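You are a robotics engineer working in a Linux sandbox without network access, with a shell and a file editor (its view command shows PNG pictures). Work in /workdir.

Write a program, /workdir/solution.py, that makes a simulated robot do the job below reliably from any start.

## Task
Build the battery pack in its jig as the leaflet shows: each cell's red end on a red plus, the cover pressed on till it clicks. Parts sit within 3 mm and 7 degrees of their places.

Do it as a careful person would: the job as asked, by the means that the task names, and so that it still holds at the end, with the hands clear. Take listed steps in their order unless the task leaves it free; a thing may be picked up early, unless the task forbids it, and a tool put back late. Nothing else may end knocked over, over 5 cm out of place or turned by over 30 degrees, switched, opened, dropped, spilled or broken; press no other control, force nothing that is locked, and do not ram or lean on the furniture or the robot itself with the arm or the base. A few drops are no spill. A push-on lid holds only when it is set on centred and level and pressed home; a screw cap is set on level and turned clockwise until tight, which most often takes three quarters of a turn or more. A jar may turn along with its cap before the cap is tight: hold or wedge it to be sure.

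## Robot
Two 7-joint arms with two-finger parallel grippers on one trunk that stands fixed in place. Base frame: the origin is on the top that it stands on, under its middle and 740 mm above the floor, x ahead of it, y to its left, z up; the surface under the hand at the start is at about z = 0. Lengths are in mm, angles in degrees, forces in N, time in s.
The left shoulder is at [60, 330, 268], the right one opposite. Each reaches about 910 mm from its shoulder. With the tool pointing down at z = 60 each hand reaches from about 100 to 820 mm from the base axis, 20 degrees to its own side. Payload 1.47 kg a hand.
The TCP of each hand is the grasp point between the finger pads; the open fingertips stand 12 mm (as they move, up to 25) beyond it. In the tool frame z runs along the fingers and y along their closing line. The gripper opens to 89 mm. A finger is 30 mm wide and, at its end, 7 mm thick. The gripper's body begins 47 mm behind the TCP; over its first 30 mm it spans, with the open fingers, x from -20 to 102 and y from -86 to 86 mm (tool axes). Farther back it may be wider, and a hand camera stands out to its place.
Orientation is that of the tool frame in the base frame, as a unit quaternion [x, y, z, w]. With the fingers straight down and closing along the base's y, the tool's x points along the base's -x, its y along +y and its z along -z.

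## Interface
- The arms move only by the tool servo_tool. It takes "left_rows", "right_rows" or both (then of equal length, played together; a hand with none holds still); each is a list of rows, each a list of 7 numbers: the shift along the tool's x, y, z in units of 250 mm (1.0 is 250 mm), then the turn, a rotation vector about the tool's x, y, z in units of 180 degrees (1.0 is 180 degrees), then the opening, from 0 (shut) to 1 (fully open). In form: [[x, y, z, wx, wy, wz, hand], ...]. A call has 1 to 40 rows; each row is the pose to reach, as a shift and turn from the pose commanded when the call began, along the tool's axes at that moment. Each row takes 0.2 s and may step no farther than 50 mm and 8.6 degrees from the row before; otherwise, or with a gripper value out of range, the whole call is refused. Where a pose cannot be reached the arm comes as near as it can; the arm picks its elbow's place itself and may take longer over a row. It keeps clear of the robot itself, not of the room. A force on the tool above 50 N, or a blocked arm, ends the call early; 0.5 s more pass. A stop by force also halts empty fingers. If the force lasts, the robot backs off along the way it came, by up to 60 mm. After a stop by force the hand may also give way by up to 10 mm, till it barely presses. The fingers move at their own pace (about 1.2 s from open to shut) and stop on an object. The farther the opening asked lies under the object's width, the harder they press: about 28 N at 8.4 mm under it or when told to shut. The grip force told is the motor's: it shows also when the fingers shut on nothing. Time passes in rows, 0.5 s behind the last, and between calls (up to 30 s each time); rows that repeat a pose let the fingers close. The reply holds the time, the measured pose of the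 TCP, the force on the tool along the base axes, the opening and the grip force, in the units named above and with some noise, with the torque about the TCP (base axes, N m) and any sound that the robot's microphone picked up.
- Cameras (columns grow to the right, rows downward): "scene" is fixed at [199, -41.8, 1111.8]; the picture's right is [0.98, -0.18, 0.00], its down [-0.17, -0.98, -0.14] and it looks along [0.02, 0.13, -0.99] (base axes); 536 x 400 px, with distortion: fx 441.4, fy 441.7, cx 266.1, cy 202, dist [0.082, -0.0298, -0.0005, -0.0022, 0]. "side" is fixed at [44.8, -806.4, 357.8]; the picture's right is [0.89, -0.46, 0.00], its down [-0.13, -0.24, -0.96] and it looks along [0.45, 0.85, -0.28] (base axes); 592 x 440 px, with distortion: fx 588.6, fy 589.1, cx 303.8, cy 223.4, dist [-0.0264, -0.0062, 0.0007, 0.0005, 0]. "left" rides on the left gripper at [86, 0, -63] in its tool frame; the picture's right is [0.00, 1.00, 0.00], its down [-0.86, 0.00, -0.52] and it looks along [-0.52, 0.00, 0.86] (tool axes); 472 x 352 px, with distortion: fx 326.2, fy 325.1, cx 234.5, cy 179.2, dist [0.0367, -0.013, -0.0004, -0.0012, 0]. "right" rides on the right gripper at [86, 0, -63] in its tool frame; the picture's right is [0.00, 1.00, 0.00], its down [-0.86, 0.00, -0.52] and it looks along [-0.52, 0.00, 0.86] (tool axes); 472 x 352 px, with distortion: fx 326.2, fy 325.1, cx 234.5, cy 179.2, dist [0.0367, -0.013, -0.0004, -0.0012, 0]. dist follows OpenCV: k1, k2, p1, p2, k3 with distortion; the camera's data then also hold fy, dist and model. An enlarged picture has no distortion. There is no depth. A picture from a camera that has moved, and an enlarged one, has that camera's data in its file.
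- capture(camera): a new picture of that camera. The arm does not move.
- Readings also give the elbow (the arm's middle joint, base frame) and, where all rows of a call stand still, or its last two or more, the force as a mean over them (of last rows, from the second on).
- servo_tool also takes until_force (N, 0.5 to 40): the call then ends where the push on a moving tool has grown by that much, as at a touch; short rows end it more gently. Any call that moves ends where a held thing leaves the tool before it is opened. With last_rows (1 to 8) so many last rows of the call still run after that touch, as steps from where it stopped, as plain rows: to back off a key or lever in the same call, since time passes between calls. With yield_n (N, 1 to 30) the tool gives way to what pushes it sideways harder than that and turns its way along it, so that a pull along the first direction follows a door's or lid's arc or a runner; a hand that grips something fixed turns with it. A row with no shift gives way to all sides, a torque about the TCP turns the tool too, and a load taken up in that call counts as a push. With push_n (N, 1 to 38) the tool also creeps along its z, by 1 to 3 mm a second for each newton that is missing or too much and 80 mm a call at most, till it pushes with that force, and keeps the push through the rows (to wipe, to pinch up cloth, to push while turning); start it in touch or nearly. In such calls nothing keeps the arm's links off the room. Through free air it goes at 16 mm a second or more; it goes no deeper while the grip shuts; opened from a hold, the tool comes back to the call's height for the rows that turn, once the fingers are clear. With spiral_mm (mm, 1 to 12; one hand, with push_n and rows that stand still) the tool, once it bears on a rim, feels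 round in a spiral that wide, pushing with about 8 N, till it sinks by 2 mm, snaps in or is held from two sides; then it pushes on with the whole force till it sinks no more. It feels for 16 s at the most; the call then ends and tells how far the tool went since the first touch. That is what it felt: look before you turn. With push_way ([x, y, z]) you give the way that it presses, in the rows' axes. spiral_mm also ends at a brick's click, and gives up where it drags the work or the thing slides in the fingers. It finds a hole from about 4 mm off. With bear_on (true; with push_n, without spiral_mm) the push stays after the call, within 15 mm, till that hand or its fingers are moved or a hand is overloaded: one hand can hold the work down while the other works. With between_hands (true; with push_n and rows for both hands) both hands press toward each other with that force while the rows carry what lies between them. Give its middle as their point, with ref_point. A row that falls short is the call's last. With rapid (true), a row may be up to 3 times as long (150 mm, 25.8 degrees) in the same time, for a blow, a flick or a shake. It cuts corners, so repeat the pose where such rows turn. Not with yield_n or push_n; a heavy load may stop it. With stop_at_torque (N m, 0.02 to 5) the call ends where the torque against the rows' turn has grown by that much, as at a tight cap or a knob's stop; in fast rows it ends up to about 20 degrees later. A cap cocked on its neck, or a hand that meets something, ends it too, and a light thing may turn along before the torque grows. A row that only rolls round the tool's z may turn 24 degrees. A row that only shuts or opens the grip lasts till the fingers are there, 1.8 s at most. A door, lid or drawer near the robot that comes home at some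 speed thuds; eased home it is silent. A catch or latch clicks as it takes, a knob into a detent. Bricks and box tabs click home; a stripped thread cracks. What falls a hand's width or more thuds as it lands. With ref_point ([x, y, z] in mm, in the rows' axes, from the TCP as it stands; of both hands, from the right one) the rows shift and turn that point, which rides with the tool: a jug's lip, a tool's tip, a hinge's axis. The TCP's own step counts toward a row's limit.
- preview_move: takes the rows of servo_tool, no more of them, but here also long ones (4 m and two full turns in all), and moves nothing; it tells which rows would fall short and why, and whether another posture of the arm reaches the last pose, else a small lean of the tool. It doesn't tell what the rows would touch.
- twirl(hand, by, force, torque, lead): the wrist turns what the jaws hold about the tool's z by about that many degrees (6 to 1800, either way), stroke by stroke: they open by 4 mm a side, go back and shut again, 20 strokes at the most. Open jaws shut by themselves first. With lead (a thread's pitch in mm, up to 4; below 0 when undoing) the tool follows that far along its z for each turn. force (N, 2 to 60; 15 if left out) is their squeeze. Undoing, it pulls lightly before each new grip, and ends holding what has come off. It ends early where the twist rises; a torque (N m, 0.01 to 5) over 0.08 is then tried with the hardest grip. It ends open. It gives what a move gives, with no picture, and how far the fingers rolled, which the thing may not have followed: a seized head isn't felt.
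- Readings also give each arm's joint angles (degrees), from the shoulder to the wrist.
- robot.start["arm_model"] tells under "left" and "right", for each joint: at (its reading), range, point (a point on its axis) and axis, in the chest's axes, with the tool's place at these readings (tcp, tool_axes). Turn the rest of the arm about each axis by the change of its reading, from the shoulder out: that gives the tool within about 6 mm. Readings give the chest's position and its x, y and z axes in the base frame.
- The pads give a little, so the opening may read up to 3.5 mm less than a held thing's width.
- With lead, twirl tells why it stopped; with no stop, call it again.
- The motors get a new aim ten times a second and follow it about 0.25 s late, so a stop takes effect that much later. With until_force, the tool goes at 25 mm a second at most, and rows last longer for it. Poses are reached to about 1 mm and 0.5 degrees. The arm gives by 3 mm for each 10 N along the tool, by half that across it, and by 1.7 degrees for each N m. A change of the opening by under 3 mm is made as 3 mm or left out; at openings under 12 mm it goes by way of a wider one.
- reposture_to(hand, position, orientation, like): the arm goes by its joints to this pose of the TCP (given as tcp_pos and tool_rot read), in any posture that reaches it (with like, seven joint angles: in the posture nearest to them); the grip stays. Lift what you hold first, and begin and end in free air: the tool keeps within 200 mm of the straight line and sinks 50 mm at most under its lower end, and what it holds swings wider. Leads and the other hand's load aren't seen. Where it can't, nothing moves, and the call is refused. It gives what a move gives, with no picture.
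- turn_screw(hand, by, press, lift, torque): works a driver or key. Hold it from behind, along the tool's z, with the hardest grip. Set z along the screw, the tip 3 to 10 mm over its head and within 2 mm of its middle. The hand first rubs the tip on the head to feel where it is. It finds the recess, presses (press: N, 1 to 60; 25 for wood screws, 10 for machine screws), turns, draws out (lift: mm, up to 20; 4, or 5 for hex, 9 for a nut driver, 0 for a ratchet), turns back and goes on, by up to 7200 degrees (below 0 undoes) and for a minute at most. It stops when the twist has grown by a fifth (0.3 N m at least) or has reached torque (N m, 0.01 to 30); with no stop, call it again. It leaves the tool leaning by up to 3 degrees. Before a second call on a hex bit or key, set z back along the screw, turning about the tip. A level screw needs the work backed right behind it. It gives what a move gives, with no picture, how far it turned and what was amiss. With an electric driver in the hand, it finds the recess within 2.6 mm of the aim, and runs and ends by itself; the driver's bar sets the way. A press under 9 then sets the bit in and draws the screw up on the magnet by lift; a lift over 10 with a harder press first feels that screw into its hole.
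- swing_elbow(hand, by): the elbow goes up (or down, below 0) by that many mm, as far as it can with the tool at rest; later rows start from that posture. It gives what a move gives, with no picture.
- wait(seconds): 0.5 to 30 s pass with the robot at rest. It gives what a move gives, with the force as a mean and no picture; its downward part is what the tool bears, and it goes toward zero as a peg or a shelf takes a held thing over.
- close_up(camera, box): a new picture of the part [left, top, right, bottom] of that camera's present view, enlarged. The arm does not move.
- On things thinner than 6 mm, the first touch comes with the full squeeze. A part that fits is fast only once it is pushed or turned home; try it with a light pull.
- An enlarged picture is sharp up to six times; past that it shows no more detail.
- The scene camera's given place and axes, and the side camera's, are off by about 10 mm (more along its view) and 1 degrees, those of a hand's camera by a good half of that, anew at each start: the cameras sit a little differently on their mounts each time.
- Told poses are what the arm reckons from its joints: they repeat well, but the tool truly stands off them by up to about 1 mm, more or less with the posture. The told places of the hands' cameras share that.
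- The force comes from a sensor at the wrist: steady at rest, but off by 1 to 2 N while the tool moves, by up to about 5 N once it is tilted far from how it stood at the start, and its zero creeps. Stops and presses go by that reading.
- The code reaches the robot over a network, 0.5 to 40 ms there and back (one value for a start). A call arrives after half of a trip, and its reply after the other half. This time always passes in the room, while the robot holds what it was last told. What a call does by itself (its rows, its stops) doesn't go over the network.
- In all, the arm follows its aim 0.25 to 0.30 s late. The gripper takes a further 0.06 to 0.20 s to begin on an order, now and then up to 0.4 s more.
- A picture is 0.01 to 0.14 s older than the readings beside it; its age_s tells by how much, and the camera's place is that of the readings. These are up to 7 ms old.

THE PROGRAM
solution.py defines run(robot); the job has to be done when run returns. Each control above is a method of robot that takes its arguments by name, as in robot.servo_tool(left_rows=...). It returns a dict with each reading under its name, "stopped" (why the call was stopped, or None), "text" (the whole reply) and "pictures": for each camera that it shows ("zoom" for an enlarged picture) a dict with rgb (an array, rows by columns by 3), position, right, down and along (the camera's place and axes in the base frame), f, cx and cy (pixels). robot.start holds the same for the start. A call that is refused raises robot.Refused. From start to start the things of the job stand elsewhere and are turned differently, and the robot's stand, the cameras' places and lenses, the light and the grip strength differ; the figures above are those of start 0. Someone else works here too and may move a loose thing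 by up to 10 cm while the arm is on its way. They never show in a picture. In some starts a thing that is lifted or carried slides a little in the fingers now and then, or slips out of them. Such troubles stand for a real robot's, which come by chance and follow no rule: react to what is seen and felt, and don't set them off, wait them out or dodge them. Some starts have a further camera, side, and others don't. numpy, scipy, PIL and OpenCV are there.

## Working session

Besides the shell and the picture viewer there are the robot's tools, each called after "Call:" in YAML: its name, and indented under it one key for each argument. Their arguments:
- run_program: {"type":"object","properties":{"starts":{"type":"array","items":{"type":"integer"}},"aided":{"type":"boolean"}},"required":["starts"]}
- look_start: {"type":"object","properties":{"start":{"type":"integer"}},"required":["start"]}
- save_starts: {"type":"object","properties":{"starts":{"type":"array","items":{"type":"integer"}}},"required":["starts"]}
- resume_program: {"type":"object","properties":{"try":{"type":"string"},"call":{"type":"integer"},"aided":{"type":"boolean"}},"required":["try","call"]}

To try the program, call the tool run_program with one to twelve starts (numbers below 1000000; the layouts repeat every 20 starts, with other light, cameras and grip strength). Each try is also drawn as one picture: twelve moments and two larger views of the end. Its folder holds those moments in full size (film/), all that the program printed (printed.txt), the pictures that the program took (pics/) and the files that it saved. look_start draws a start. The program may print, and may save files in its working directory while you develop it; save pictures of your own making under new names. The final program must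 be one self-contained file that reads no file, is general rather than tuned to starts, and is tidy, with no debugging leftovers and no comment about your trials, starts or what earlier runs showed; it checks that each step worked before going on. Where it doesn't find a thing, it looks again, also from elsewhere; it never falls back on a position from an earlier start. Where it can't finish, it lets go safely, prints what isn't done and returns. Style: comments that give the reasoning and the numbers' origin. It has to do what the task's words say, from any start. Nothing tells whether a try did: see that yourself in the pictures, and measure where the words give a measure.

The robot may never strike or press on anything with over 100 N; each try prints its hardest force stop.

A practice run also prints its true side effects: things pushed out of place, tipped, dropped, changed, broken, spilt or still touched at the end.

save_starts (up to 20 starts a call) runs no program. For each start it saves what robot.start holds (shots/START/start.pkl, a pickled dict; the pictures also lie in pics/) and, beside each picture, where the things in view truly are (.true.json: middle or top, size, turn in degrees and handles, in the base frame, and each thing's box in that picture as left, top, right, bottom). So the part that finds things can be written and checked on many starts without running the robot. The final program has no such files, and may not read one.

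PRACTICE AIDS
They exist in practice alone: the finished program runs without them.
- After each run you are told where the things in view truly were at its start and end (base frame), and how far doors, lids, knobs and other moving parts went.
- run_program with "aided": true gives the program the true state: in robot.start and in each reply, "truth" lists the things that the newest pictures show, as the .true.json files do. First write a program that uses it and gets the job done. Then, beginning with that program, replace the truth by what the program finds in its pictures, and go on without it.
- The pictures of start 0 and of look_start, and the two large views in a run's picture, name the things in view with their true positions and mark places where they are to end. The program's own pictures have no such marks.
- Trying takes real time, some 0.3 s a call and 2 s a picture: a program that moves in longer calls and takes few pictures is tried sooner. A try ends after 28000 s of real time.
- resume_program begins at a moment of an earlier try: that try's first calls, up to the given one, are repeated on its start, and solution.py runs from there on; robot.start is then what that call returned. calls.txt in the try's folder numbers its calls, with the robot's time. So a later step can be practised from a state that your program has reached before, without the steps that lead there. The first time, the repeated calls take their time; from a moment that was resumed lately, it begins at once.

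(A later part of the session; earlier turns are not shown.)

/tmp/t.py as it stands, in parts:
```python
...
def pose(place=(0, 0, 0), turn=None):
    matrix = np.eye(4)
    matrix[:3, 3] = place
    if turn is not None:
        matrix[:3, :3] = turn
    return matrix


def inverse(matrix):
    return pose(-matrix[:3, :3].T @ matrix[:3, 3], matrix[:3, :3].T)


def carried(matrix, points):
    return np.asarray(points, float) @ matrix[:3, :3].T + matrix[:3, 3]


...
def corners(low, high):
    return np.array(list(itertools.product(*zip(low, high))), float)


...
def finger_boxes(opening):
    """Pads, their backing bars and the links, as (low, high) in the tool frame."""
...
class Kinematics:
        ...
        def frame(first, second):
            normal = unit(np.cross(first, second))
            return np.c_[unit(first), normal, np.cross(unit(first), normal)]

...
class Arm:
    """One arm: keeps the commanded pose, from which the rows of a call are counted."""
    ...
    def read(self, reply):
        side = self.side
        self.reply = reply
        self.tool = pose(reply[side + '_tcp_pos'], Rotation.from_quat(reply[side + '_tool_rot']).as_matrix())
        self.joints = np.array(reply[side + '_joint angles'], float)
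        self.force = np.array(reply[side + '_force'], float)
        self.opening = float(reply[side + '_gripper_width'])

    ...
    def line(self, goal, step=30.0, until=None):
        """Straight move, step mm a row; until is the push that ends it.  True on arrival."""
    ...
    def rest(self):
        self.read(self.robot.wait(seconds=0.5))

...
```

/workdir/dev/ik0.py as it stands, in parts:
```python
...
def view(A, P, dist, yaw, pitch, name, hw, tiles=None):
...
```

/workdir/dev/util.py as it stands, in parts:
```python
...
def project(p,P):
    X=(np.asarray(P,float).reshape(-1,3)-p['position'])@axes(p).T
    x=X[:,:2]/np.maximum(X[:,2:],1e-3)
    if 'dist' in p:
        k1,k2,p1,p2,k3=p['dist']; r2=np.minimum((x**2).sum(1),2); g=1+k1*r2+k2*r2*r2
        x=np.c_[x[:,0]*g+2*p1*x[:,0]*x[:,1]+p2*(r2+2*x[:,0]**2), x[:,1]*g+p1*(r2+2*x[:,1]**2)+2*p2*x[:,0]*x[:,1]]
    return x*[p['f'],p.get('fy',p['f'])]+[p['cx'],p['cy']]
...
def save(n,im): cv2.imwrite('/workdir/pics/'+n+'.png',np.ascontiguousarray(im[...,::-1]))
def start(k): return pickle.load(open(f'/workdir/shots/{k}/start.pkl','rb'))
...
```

View /workdir/pics/m.png

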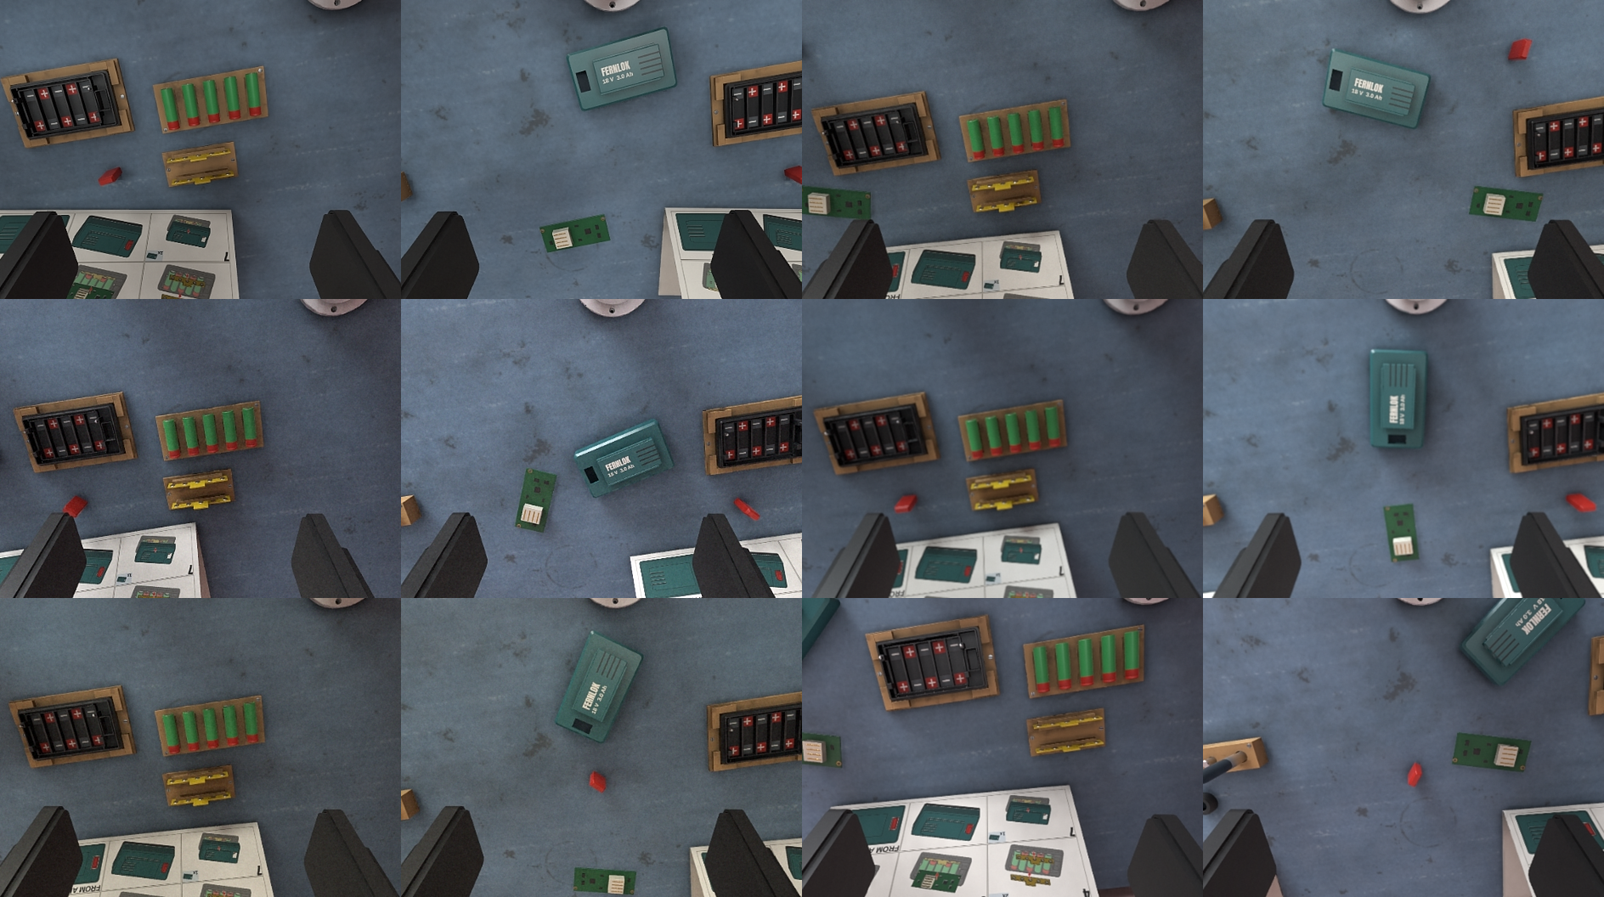

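```bash
cd /workdir && cat > dev/t2.py <<'E'
import sys; sys.path.insert(0,'dev')
from util import *
def R(y): c,s=math.cos(math.radians(y)),math.sin(math.radians(y)); return np.array([[c,-s,0],[s,c,0],[0,0,1]])
rng=np.random.default_rng(0)
def samp(p,t,lo,hi,z):
    P=np.c_[rng.uniform(lo[0],hi[0],300),rng.uniform(lo[1],hi[1],300),np.full(300,z)]@R(t['yaw']).T+[*t['centre'][:2],0]
    uv=np.round(project(p,P)).astype(int); ok=(uv[:,0]>2)&(uv[:,0]<469)&(uv[:,1]>2)&(uv[:,1]<240)
    return p['rgb'][uv[ok,1],uv[ok,0]].astype(float)
allc={}
for k in (0,1,3,7,10,15,16,19):
    log=pickle.load(open(f'runs/008_start{k}/log.pkl','rb'))
    caps=[r for n,kw,r in log if n=='capture' and kw['camera']=='right']
    px=np.vstack([r['pictures']['right']['rgb'].reshape(-1,3) for r in caps[:1]]).astype(float)
    m=px.min(1); w=np.median(px[m>np.percentile(m,92)],0); g=w.mean()/w
    print('start',k,'white',w,'table',[ (np.median(r['pictures']['right']['rgb'].reshape(-1,3),0)*g).round() for r in caps[1:4]])
    for r in caps[1:]:
        p=r['pictures']['right']
        allc.setdefault('table',[]).append(p['rgb'][rng.integers(0,240,300),rng.integers(0,472,300)]*g)
        for t in r['truth']:
            n=t['name']
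            if n=='battery cover': allc.setdefault(n,[]).append(samp(p,t,(-35,-35),(60,35),32)*g)
            if n=='circuit board': allc.setdefault(n,[]).append(samp(p,t,(-55,-20),(-5,20),2)*g)
            if n=='release button': allc.setdefault(n,[]).append(samp(p,t,(-1,-3),(1,3),30)*g)
            if n=='battery cell': allc.setdefault(n,[]).append(samp(p,t,(-3,-25),(3,10),20)*g)
            if n=='contact strip': allc.setdefault(n,[]).append(samp(p,t,(-45,-1),(45,1),18)*g)
im=np.full((900,900,3),255,np.uint8)
cols={'table':(0,0,255),'battery cover':(0,200,200),'circuit board':(0,90,0),'release button':(255,0,0),'battery cell':(0,255,0),'contact strip':(200,160,0)}
for n,v in allc.items():
    v=np.vstack(v); c=v/v.sum(1,keepdims=True)
    for x,y in c[:,[0,2]][rng.permutation(len(c))[:3000]]: cv2.circle(im,(int(x*1100),int(880-y*1500)),1,cols[n],-1)
for t in np.arange(0,.8,.1): cv2.line(im,(int(t*1100),0),(int(t*1100),900),(200,200,200)); cv2.line(im,(0,int(880-t*1500)),(900,int(880-t*1500)),(200,200,200))
save('c',im)
E
python3 dev/t2.py
```

```text
start 0 white [205. 177. 162.] table [array([55., 61., 68.]), array([65., 75., 86.]), array([64., 75., 87.])]
start 1 white [228. 223. 213.] table [array([72., 82., 96.]), array([ 88., 103., 118.]), array([ 83.,  98., 116.])]
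start 3 white [206. 201. 191.] table [array([70., 78., 91.]), array([70., 81., 94.]), array([ 85.,  99., 117.])]
start 7 white [225. 221. 221.] table [array([70., 78., 90.]), array([77., 89., 99.]), array([ 89., 104., 121.])]
start 10 white [221. 222. 219.] table [array([67., 74., 86.]), array([73., 83., 92.]), array([ 93., 105., 123.])]
start 15 white [212. 204. 186.] table [array([68., 77., 87.]), array([70., 81., 92.]), array([ 80.,  93., 109.])]
start 16 white [229. 223. 220.] table [array([72., 79., 87.]), array([77., 86., 99.]), array([ 83.,  93., 110.])]
start 19 white [216. 207. 185.] table [array([77., 87., 96.]), array([ 91., 107., 125.]), array([ 91., 108., 126.])]/workdir/dev/t2.py:29: RuntimeWarning: invalid value encountered in divide
  v=np.vstack(v); c=v/v.sum(1,keepdims=True)
Traceback (most recent call last):
  File "/workdir/dev/t2.py", line 30, in <module>
    for x,y in c[:,[0,2]][rng.permutation(len(c))[:3000]]: cv2.circle(im,(int(x*1100),int(880-y*1500)),1,cols[n],-1)
                                                                          ~~~^^^^^^^^
ValueError: cannot convert float NaN to integer
```

View /workdir/pics/c.png

```text
The path /workdir/pics/c.png does not exist. Please provide a valid path.
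```

```bash
cd /workdir && sed -i 's/c=v\/v.sum(1,keepdims=True)/c=(v+3)\/(v+3).sum(1,keepdims=True)/' dev/t2.py && python3 dev/t2.py >/dev/null
```

```text
(no output)
```

View /workdir/pics/c.png

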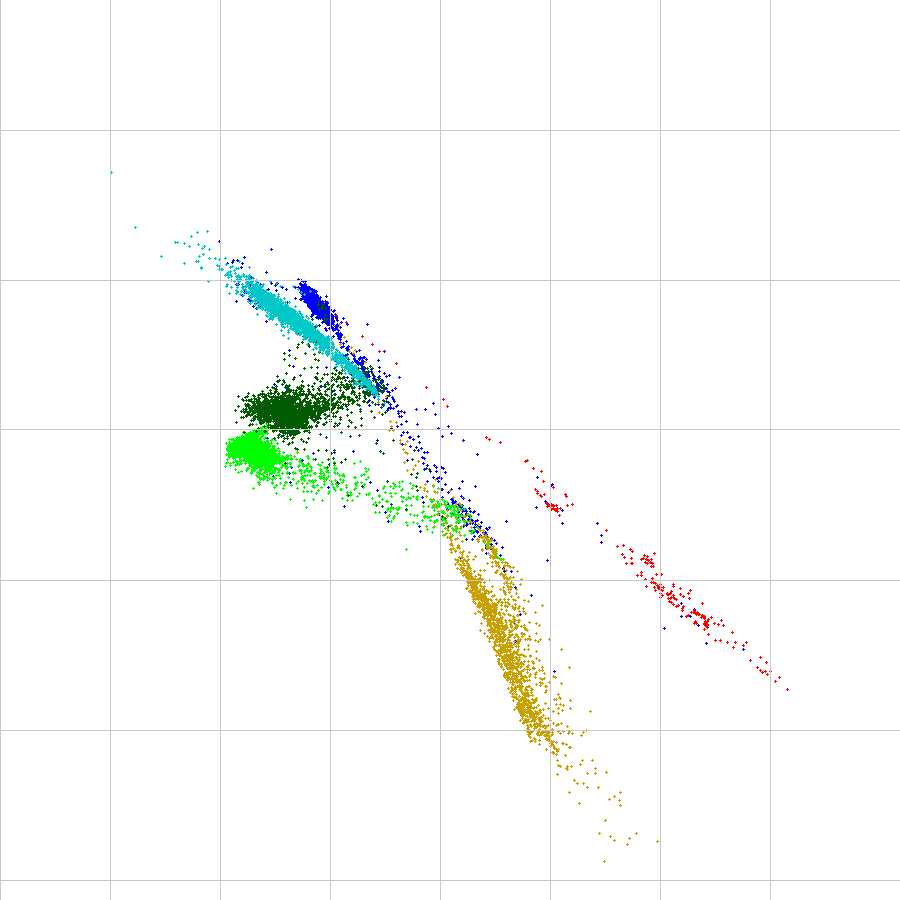

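```bash
cd /workdir && cat > dev/t3.py <<'E'
import sys; sys.path.insert(0,'dev')
from util import *
V=pickle.load(open('dev/views.pkl','rb'))
print(type(V), list(V.keys()) if isinstance(V,dict) else len(V))
x=V['s9']; print(type(x), len(x)); 
print(x.keys() if isinstance(x,dict) else [type(a) for a in x])
E
python3 dev/t3.py; cat dev/tri.py
```

```text
<class 'dict'> ['top', 'top_0', 'top_1', 'top_2', 'top_3', 'front', 'front_0', 'front_1', 'front_2', 'front_3', 'd279', 'd279_0', 'd279_1', 'd279_2', 'd279_3', 'back', 'back_0', 'back_1', 'back_2', 'back_3', 'd99', 'd99_0', 'd99_1', 'd99_2', 'd99_3', 's9', 's9_0', 's9_1', 'k9', 'k9_0', 'k9_1', 'k99', 'k99_0', 'k99_1', 'b0', 'b0_0', 'b0_1', 'b1', 'b1_0', 'b1_1', 'u0', 'u0_0', 'u1', 'u1_0', 'v1', 'v1_0', 'v1_1', 'v2', 'v2_0', 'v2_1', 'c0', 'c0_0', 'c0_1', 'c1', 'c1_0', 'c1_1', 'c2', 'c2_0', 'c2_1', 'c3', 'c3_0', 'c3_1', 'st', 'st_0', 'st_1', 'se', 'se_0', 'se_1', 'sb', 'sb_0', 'qtop', 'qtop_0', 'qtop_1', 'qtop_2', 'qtop_3', 'qfront', 'qfront_0', 'qfront_1', 'qfront_2', 'qfront_3', 'qd54', 'qd54_0', 'qd54_1', 'qd54_2', 'qd54_3']
<class 'dict'> 14
dict_keys(['position', 'right', 'down', 'along', 'f', 'cx', 'cy', 'fy', 'dist', 'model', 'age_s', 'rgb', 'tcp', 'R'])
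import sys; sys.path.insert(0,'/workdir/dev')
from util import *
from cal0 import T,ap
V=pickle.load(open('/workdir/dev/views.pkl','rb'))
def mk(names,cols,scale,w=472,h=351):
    def f(u,v):
        u=(u+.5)/scale; v=(v+.5)/scale; i=int(u//w); j=int(v//h); p=V[names[j*cols+i]]
        d=ray(p,[u-i*w-.5,v-j*h-.5])[0]; return p['position'],d/np.linalg.norm(d)
    return f
def tri(M,*rays):
    A=sum(np.eye(3)-np.outer(d,d) for o,d in rays); b=sum((np.eye(3)-np.outer(d,d))@o for o,d in rays); P=np.linalg.solve(A,b)
    return ap(np.linalg.inv(M),P), round(max(np.linalg.norm(np.cross(P-o,d)) for o,d in rays),2)
def atz(M,r,z): o,d=r; return ap(np.linalg.inv(M),o+d*(z-o[2])/d[2])
J=T(308.2,-76.2,0,-81)
if __name__=='__main__':
  t=mk(['qtop_2','qtop_0','qtop_3','qtop_1'],2,1.7); f=mk(['qfront_3','qfront_1','qd54_2','qd54_1'],2,1.6)
  for n,r in dict(pinA=(t(138,272),f(85,88),f(175,685)),pinB=(t(1362,273),f(1320,88),f(1442,798)),screw=(t(78,457),f(37,90)),
    postA=(t(145,938),f(160,345)),postA2=(t(200,938),f(210,345)),postB=(t(1310,941),f(1222,347)),postB2=(t(1363,941),f(1268,347)),
    pock1=(t(1366,863),f(1280,279)),pock2=(t(1503,863),f(1405,279)),stopA=(t(213,1042),f(224,380)),stopB=(t(1296,1046),f(1201,381)),
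    div=(t(392,997),f(372,341)),div2=(t(412,997),f(392,341)),plate=(t(53,1163),),block=(t(349,1158),f(353,423)),block2=(t(145,1158),f(177,423)),blk3=(t(53,1160),f(105,423)),floor=(t(1440,1029),f(1335,327))).items():
    if len(r)>1: print(n,*tri(J,*r))
  for n,uv,z in [('screwB',(1581,458),7),('pk',(1362,325),33),('pk',(1512,325),33),('pkin',(1372,346),30),('pkin',(1484,346),30),('pkin',(1484,567),30),('pkfl',(1443,350),11.5),('pkfl',(1443,560),11.5),('pin',(125,272),35),('pin',(160,272),35),
     ('stop',(213,127),20),('stop',(213,157),20),('stop',(1297,128),20),('wall',(600,165),20),('wall',(600,176),20),('wall',(600,999),20),('wall',(600,1010),20),('rim',(600,123),25),('rim',(600,107),25),('out',(600,86),20),('rim',(600,1051),25),('out',(600,1081),20),('out',(1553,200),20),('out',(113,200),20),('div',(387,180),20),('div',(409,180),20),('div',(576,180),20),('lab',(436,195),11.5),('lab',(571,326),11.5)]:
    print(n,atz(J,t(*uv),z))
```

```bash
cd /workdir && cat > dev/t3.py <<'E'
import sys; sys.path.insert(0,'dev')
from util import *
V=pickle.load(open('dev/views.pkl','rb'))
def g(names,cols):
    ims=[cv2.resize(V[n]['rgb'],(472,352)) for n in names]
    return np.vstack([np.hstack(ims[i:i+cols]) for i in range(0,len(ims),cols)])
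save('m',g(['s9_0','st_0','se_0','se_1','k9_0','k99_0','k99_1','sb_0','b0','u0_0','v1','v2'],4))
E
python3 dev/t3.py
```

```text
(no output)
```

View /workdir/pics/m.png

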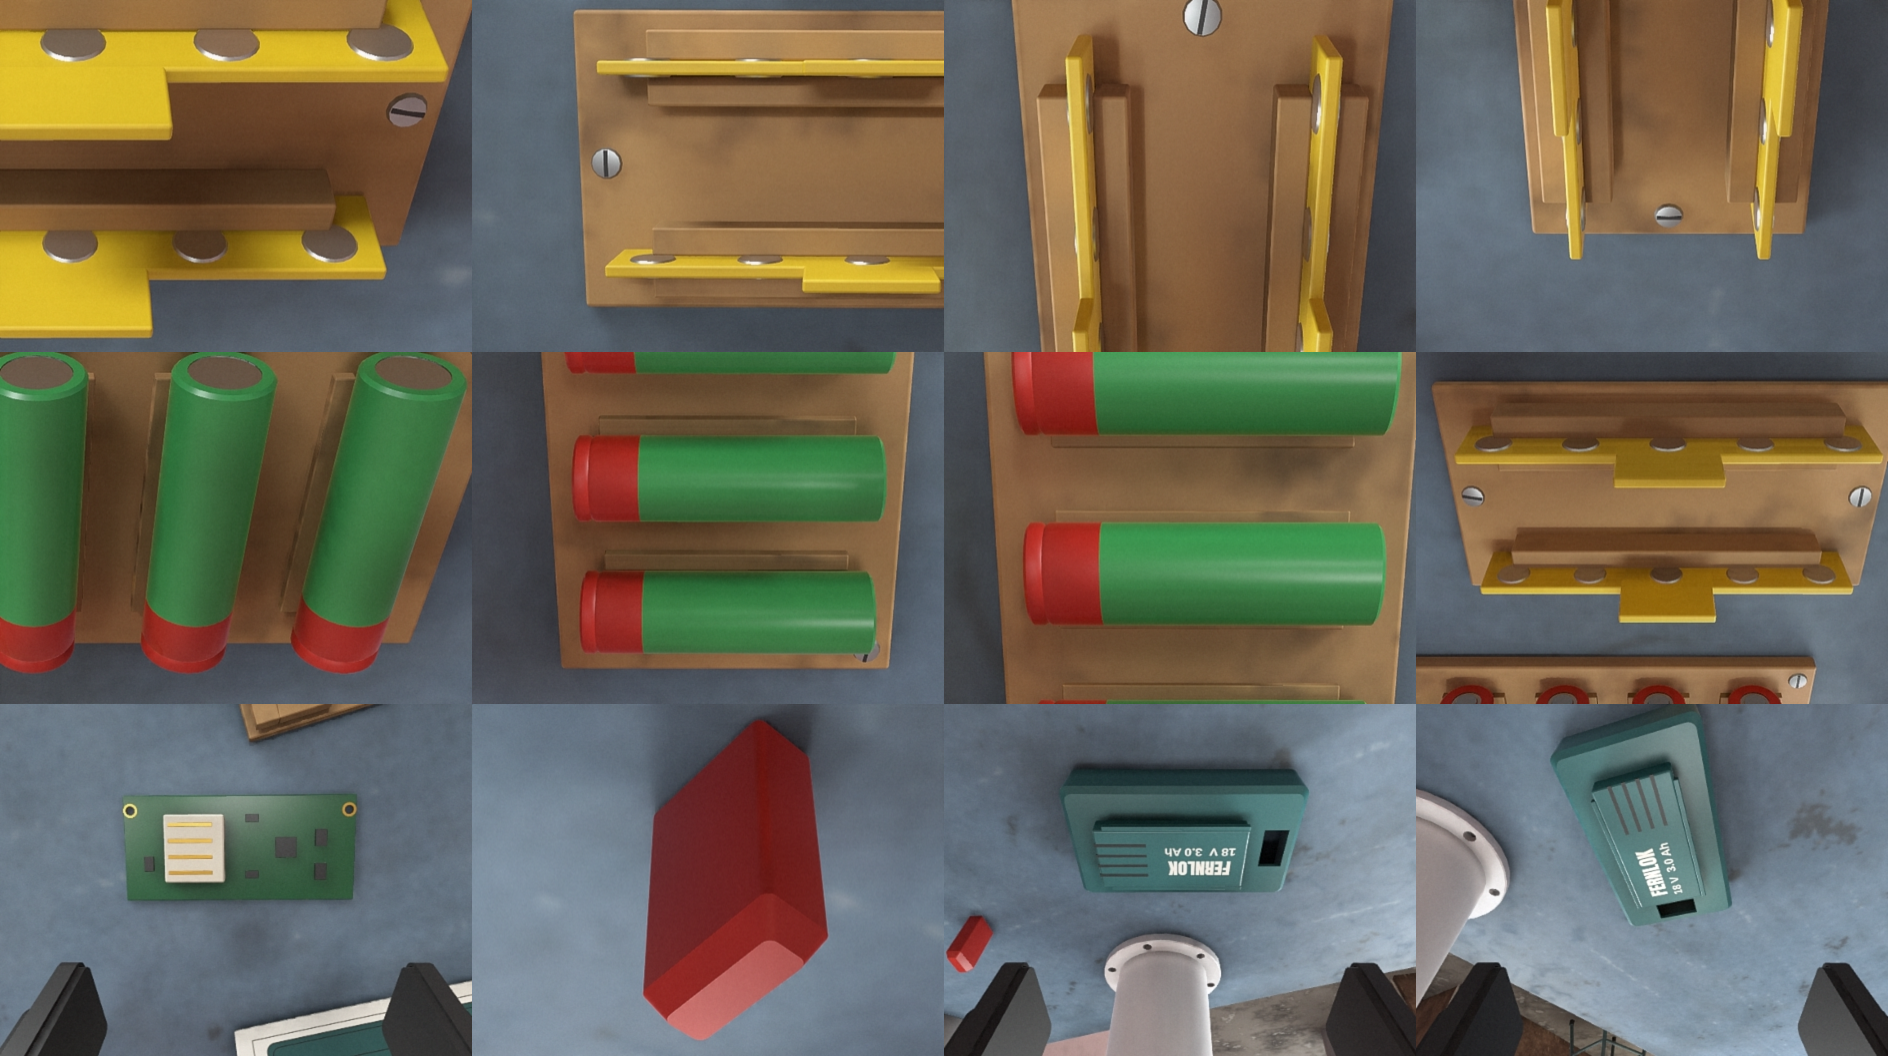

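```bash
cd /workdir && cat > src/30_pictures.py <<'E'


# ----------------------------------------------------------------------------- pictures

def ramp(value, low, high):
    return np.clip((value - low) / (high - low), 0, 1)


# Colours go by the shares of red, green and blue after balancing on the leaflet's paper,
# so shade does not matter.  Each ramp lies midway between the thing and its neighbours:
#   bench .285 .33 .385    wood .42 .34 .24    red .60 .21 .19    strip .46 .40 .14
#   cell  .23  .48 .29     board .26 .43 .31   cover .23 .38 .39, in glare .30 .35 .35
COLOURS = {
    'red': lambda r, g, b, light: ramp(r - g, .13, .27),
    'green': lambda r, g, b, light: np.minimum(ramp(g - b, .0, .06), ramp(g - r, .0, .10)),
    'teal': lambda r, g, b, light: np.minimum.reduce(
        [ramp(g, .336, .358), ramp(b - r, .0, .04), ramp(b - g, -.06, -.03)]),
    'yellow': lambda r, g, b, light: np.minimum(ramp(g - b, .13, .21), ramp(r - g, -.08, -.02)),
    'white': lambda r, g, b, light: np.minimum(ramp(light, .42, .58), ramp(abs(r - b - .02), .10, .06)),
    'dark': lambda r, g, b, light: ramp(light, .22, .12),
}


def told_camera(picture):
    axes = np.array([picture[name] for name in ('right', 'down', 'along')]).T
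    return pose(picture['position'], Rotation.from_matrix(axes).as_matrix())


class View:
    """A picture of the hand camera, with the tool pose and the opening it was taken at."""

    def __init__(self, picture, eye, opening):
        self.eye, self.opening, self.rgb = eye, opening, picture['rgb']
        self.tool = told_camera(picture) @ inverse(eye.told_mount)
        self.lens = np.array([[picture['f'], 0, picture['cx']],
                              [0, picture.get('fy', picture['f']), picture['cy']], [0, 0, 1]], float)
        self.distortion = np.array(picture.get('dist', np.zeros(5)), float)
        self.size = np.array(self.rgb.shape[1::-1])
        self.colours = {}

    @property
    def camera(self):
        return self.tool @ self.eye.mount

    def project(self, points):
        seen = carried(inverse(self.camera), points)
        x, y = (seen[:, :2] / np.maximum(seen[:, 2:], 1)).T
        k1, k2, p1, p2, _ = self.distortion
        square = np.minimum(x * x + y * y, 1.2)      # the lens model holds only within the picture
        swell = 1 + k1 * square + k2 * square ** 2
        bent = np.c_[x * swell + 2 * p1 * x * y + p2 * (square + 2 * x * x),
                     y * swell + 2 * p2 * x * y + p1 * (square + 2 * y * y)]
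        return bent * self.lens.diagonal()[:2] + self.lens[:2, 2]

    def at_height(self, pixels, height):
        """Where the rays through these pixels meet a level plane."""
        flat = cv2.undistortPoints(np.array(pixels, float).reshape(-1, 1, 2), self.lens, self.distortion)[:, 0]
        camera = self.camera
        rays = np.c_[flat, np.ones(len(flat))] @ camera[:3, :3].T
        return camera[:3, 3] + rays * (height - camera[2, 3]) / rays[:, 2:]

    def scale(self, points):
        """Pixels to the millimetre at these points."""
        return self.lens[0, 0] / np.maximum(carried(inverse(self.camera), points)[:, 2], 1)

    def shows(self, points, margin=3):
        """Which points lie in the picture and not behind a finger."""
        pixels = self.project(points)
        shown = ((pixels > margin) & (pixels < self.size - 1 - margin)).all(axis=1)
        origin = self.eye.mount[:3, 3]
        rays = carried(inverse(self.tool), points) - origin + 1e-9
        for box in finger_boxes(self.opening + 2):
            hits = (np.array(box)[:, None] - origin) / rays
            enter, leave = hits.min(axis=0).max(axis=1), hits.max(axis=0).min(axis=1)
            shown &= (enter > leave) | (enter > 1)
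        return shown

    def colour(self, names):
        """How much each pixel looks like one of the named colours, from 0 to 1."""
        if names not in self.colours:
            rgb = cv2.GaussianBlur(self.rgb.astype(np.float32), (0, 0), 0.7) * self.eye.gains
            total = rgb.sum(axis=2) + 15      # pulls the noisy hue of near black toward grey
            shares = (rgb.transpose(2, 0, 1) + 5) / total
            scores = [COLOURS[name](*shares, total / 765) for name in names.split()]
            self.colours[names] = np.minimum(sum(scores), 1).astype(np.float32)
        return self.colours[names]

    def sample(self, image, pixels):
        pixels = np.atleast_3d(np.asarray(pixels, np.float32).T).T
        return cv2.remap(image, pixels[..., 0], pixels[..., 1], cv2.INTER_LINEAR, borderMode=cv2.BORDER_REPLICATE)

    def drawn(self, solids):
        """Mask of convex solids given by their corners in the base frame."""
        mask = np.zeros(self.size[::-1], np.uint8)
        for solid in solids:
            hull = cv2.convexHull(np.int32(np.clip(self.project(solid), -3000, 3000) * 16))
            cv2.fillConvexPoly(mask, hull, 1, shift=4)
        return mask > 0

    def fingers(self):
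        return self.drawn([carried(self.tool, corners(*box)) for box in finger_boxes(self.opening)])

    def blobs(self, mask, height):
        """The patches of a mask: each with its middle on a level plane and its area in mm2."""
        _, labels, stats, middles = cv2.connectedComponentsWithStats(mask.astype(np.uint8))
        for label in np.flatnonzero(stats[1:, cv2.CC_STAT_AREA] >= 12) + 1:
            middle = self.at_height(middles[label], height)
            yield labels == label, middle[0], stats[label, cv2.CC_STAT_AREA] / self.scale(middle)[0] ** 2

    def paper(self):
        """Mask of leaflets with all that is printed on them: their pictures show the parts too.
        No part has a white patch over 1500 mm2."""
        mask = np.zeros(self.size[::-1], np.uint8)
        white = cv2.morphologyEx(np.uint8(self.colour('white') > .5), cv2.MORPH_CLOSE, np.ones((3, 3)))
        for blob, _, area in self.blobs(white, 0):
            if area > 3000:
                cv2.fillConvexPoly(mask, cv2.convexHull(cv2.findNonZero(np.uint8(blob))), 1)
        return mask > 0


class Eye:
    """The hand camera: its true place on the tool and its colour balance."""

    def __init__(self, robot, arm):
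        self.robot, self.arm = robot, arm
        self.told_mount = inverse(arm.tool) @ told_camera(robot.start['pictures'][arm.side])
        self.mount, self.gains = self.told_mount, np.ones(3, np.float32)
        self.whole = View(robot.start['pictures'][arm.side], self, arm.opening)

    def look(self, points=None, margin=8):
        """A picture, enlarged on these points and a margin in mm if they are given."""
        self.arm.rest()      # a picture lags the readings, so the arm has to stand
        if points is None:
            picture = self.robot.capture(camera=self.arm.side)['pictures'][self.arm.side]
        else:
            self.whole.tool = self.arm.tool
            pixels, size = self.whole.project(points), self.whole.size
            rim = margin * self.whole.scale(points).max()
            low, high = np.clip([pixels.min(axis=0) - rim, pixels.max(axis=0) + rim], 0, size)
            half = size / 2 * max(((high - low) / size).max(), 1 / 6)      # sharp up to six times
            middle = np.clip((low + high) / 2, half, size - half)
            box = [int(edge) for edge in np.r_[middle - half, middle + half]]
            picture = self.robot.close_up(camera=self.arm.side, box=box)['pictures']['zoom']
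        return View(picture, self, self.arm.opening)

    def balance(self, views):
        """The brightest fiftieth of the bench's pictures is the leaflet's white paper."""
        pixels = np.vstack([view.rgb.reshape(-1, 3) for view in views])
        pixels = pixels[pixels.max(axis=1) < 250]
        darkest = pixels.min(axis=1)
        white = np.median(pixels[darkest >= np.percentile(darkest, 98)], axis=0)
        self.gains = np.float32(white.mean() / white)
E
cat > dev/lib.py <<'E'
import sys,glob,pickle,os
sys.path.insert(0,'/workdir/dev')
exec(''.join(open(f).read() for f in sorted(glob.glob('/workdir/src/*.py'))))
from util import save
np.set_printoptions(precision=2,suppress=True,linewidth=170)
def dbg(*a): pass
class Fake:
    def __init__(s,start): s.start=start
def load(prefix):
    d=glob.glob(f'/workdir/runs/{prefix}') or glob.glob(f'/workdir/runs/{prefix}*'); log=pickle.load(open(d[0]+'/log.pkl','rb'))
    r=Fake(log[0][2]); arm=Arm(r,'right'); eye=Eye(r,arm); views=[]; w=88.8
    for i,(n,k,rep) in enumerate(log):
        if isinstance(rep,dict) and 'right_gripper_width' in rep: w=rep['right_gripper_width']
        if n in('capture','close_up') and k['camera']=='right':
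            v=View(list(rep['pictures'].values())[0],eye,w); v.truth=rep.get('truth'); v.call=i; views.append(v)
    eye.balance(views[:5])
    return log,arm,eye,views
def grid(ims,cols):
    ims=[cv2.resize(np.uint8(i),(472,352)) for i in ims]
    while len(ims)%cols: ims.append(np.zeros_like(ims[0]))
    return np.vstack([np.hstack(ims[i:i+cols]) for i in range(0,len(ims),cols)])
PAL=dict(red=(255,0,0),green=(0,255,0),teal=(0,200,255),yellow=(255,255,0),white=(255,255,255),dark=(70,0,70))
def classes(v): return np.clip(sum(v.colour(n)[...,None]*np.array(c) for n,c in PAL.items()),0,255)
E
cat > dev/t4.py <<'E'
exec(open('/workdir/dev/lib.py').read())
ims=[]
for k in (0,1,3,7,10,15,16,19):
    log,arm,eye,vs=load(f'008_start{k}'); print(eye.gains)
    for i in (1,3):
        im=classes(vs[i]); m=vs[i].paper(); im[m]=im[m]*.5; f=vs[i].fingers(); im[f]=im[f]*.5+40; ims.append(im)
save('m',grid(ims,4))
E
python3 dev/t4.py
```

```text
[0.89 1.02 1.11]
[0.97 0.99 1.04]
[0.97 0.99 1.04]
[0.99 1.01 1.  ]
[1.   0.99 1.01]
[0.95 0.98 1.07]
[0.98 1.   1.02]
[0.94 0.98 1.09]
```

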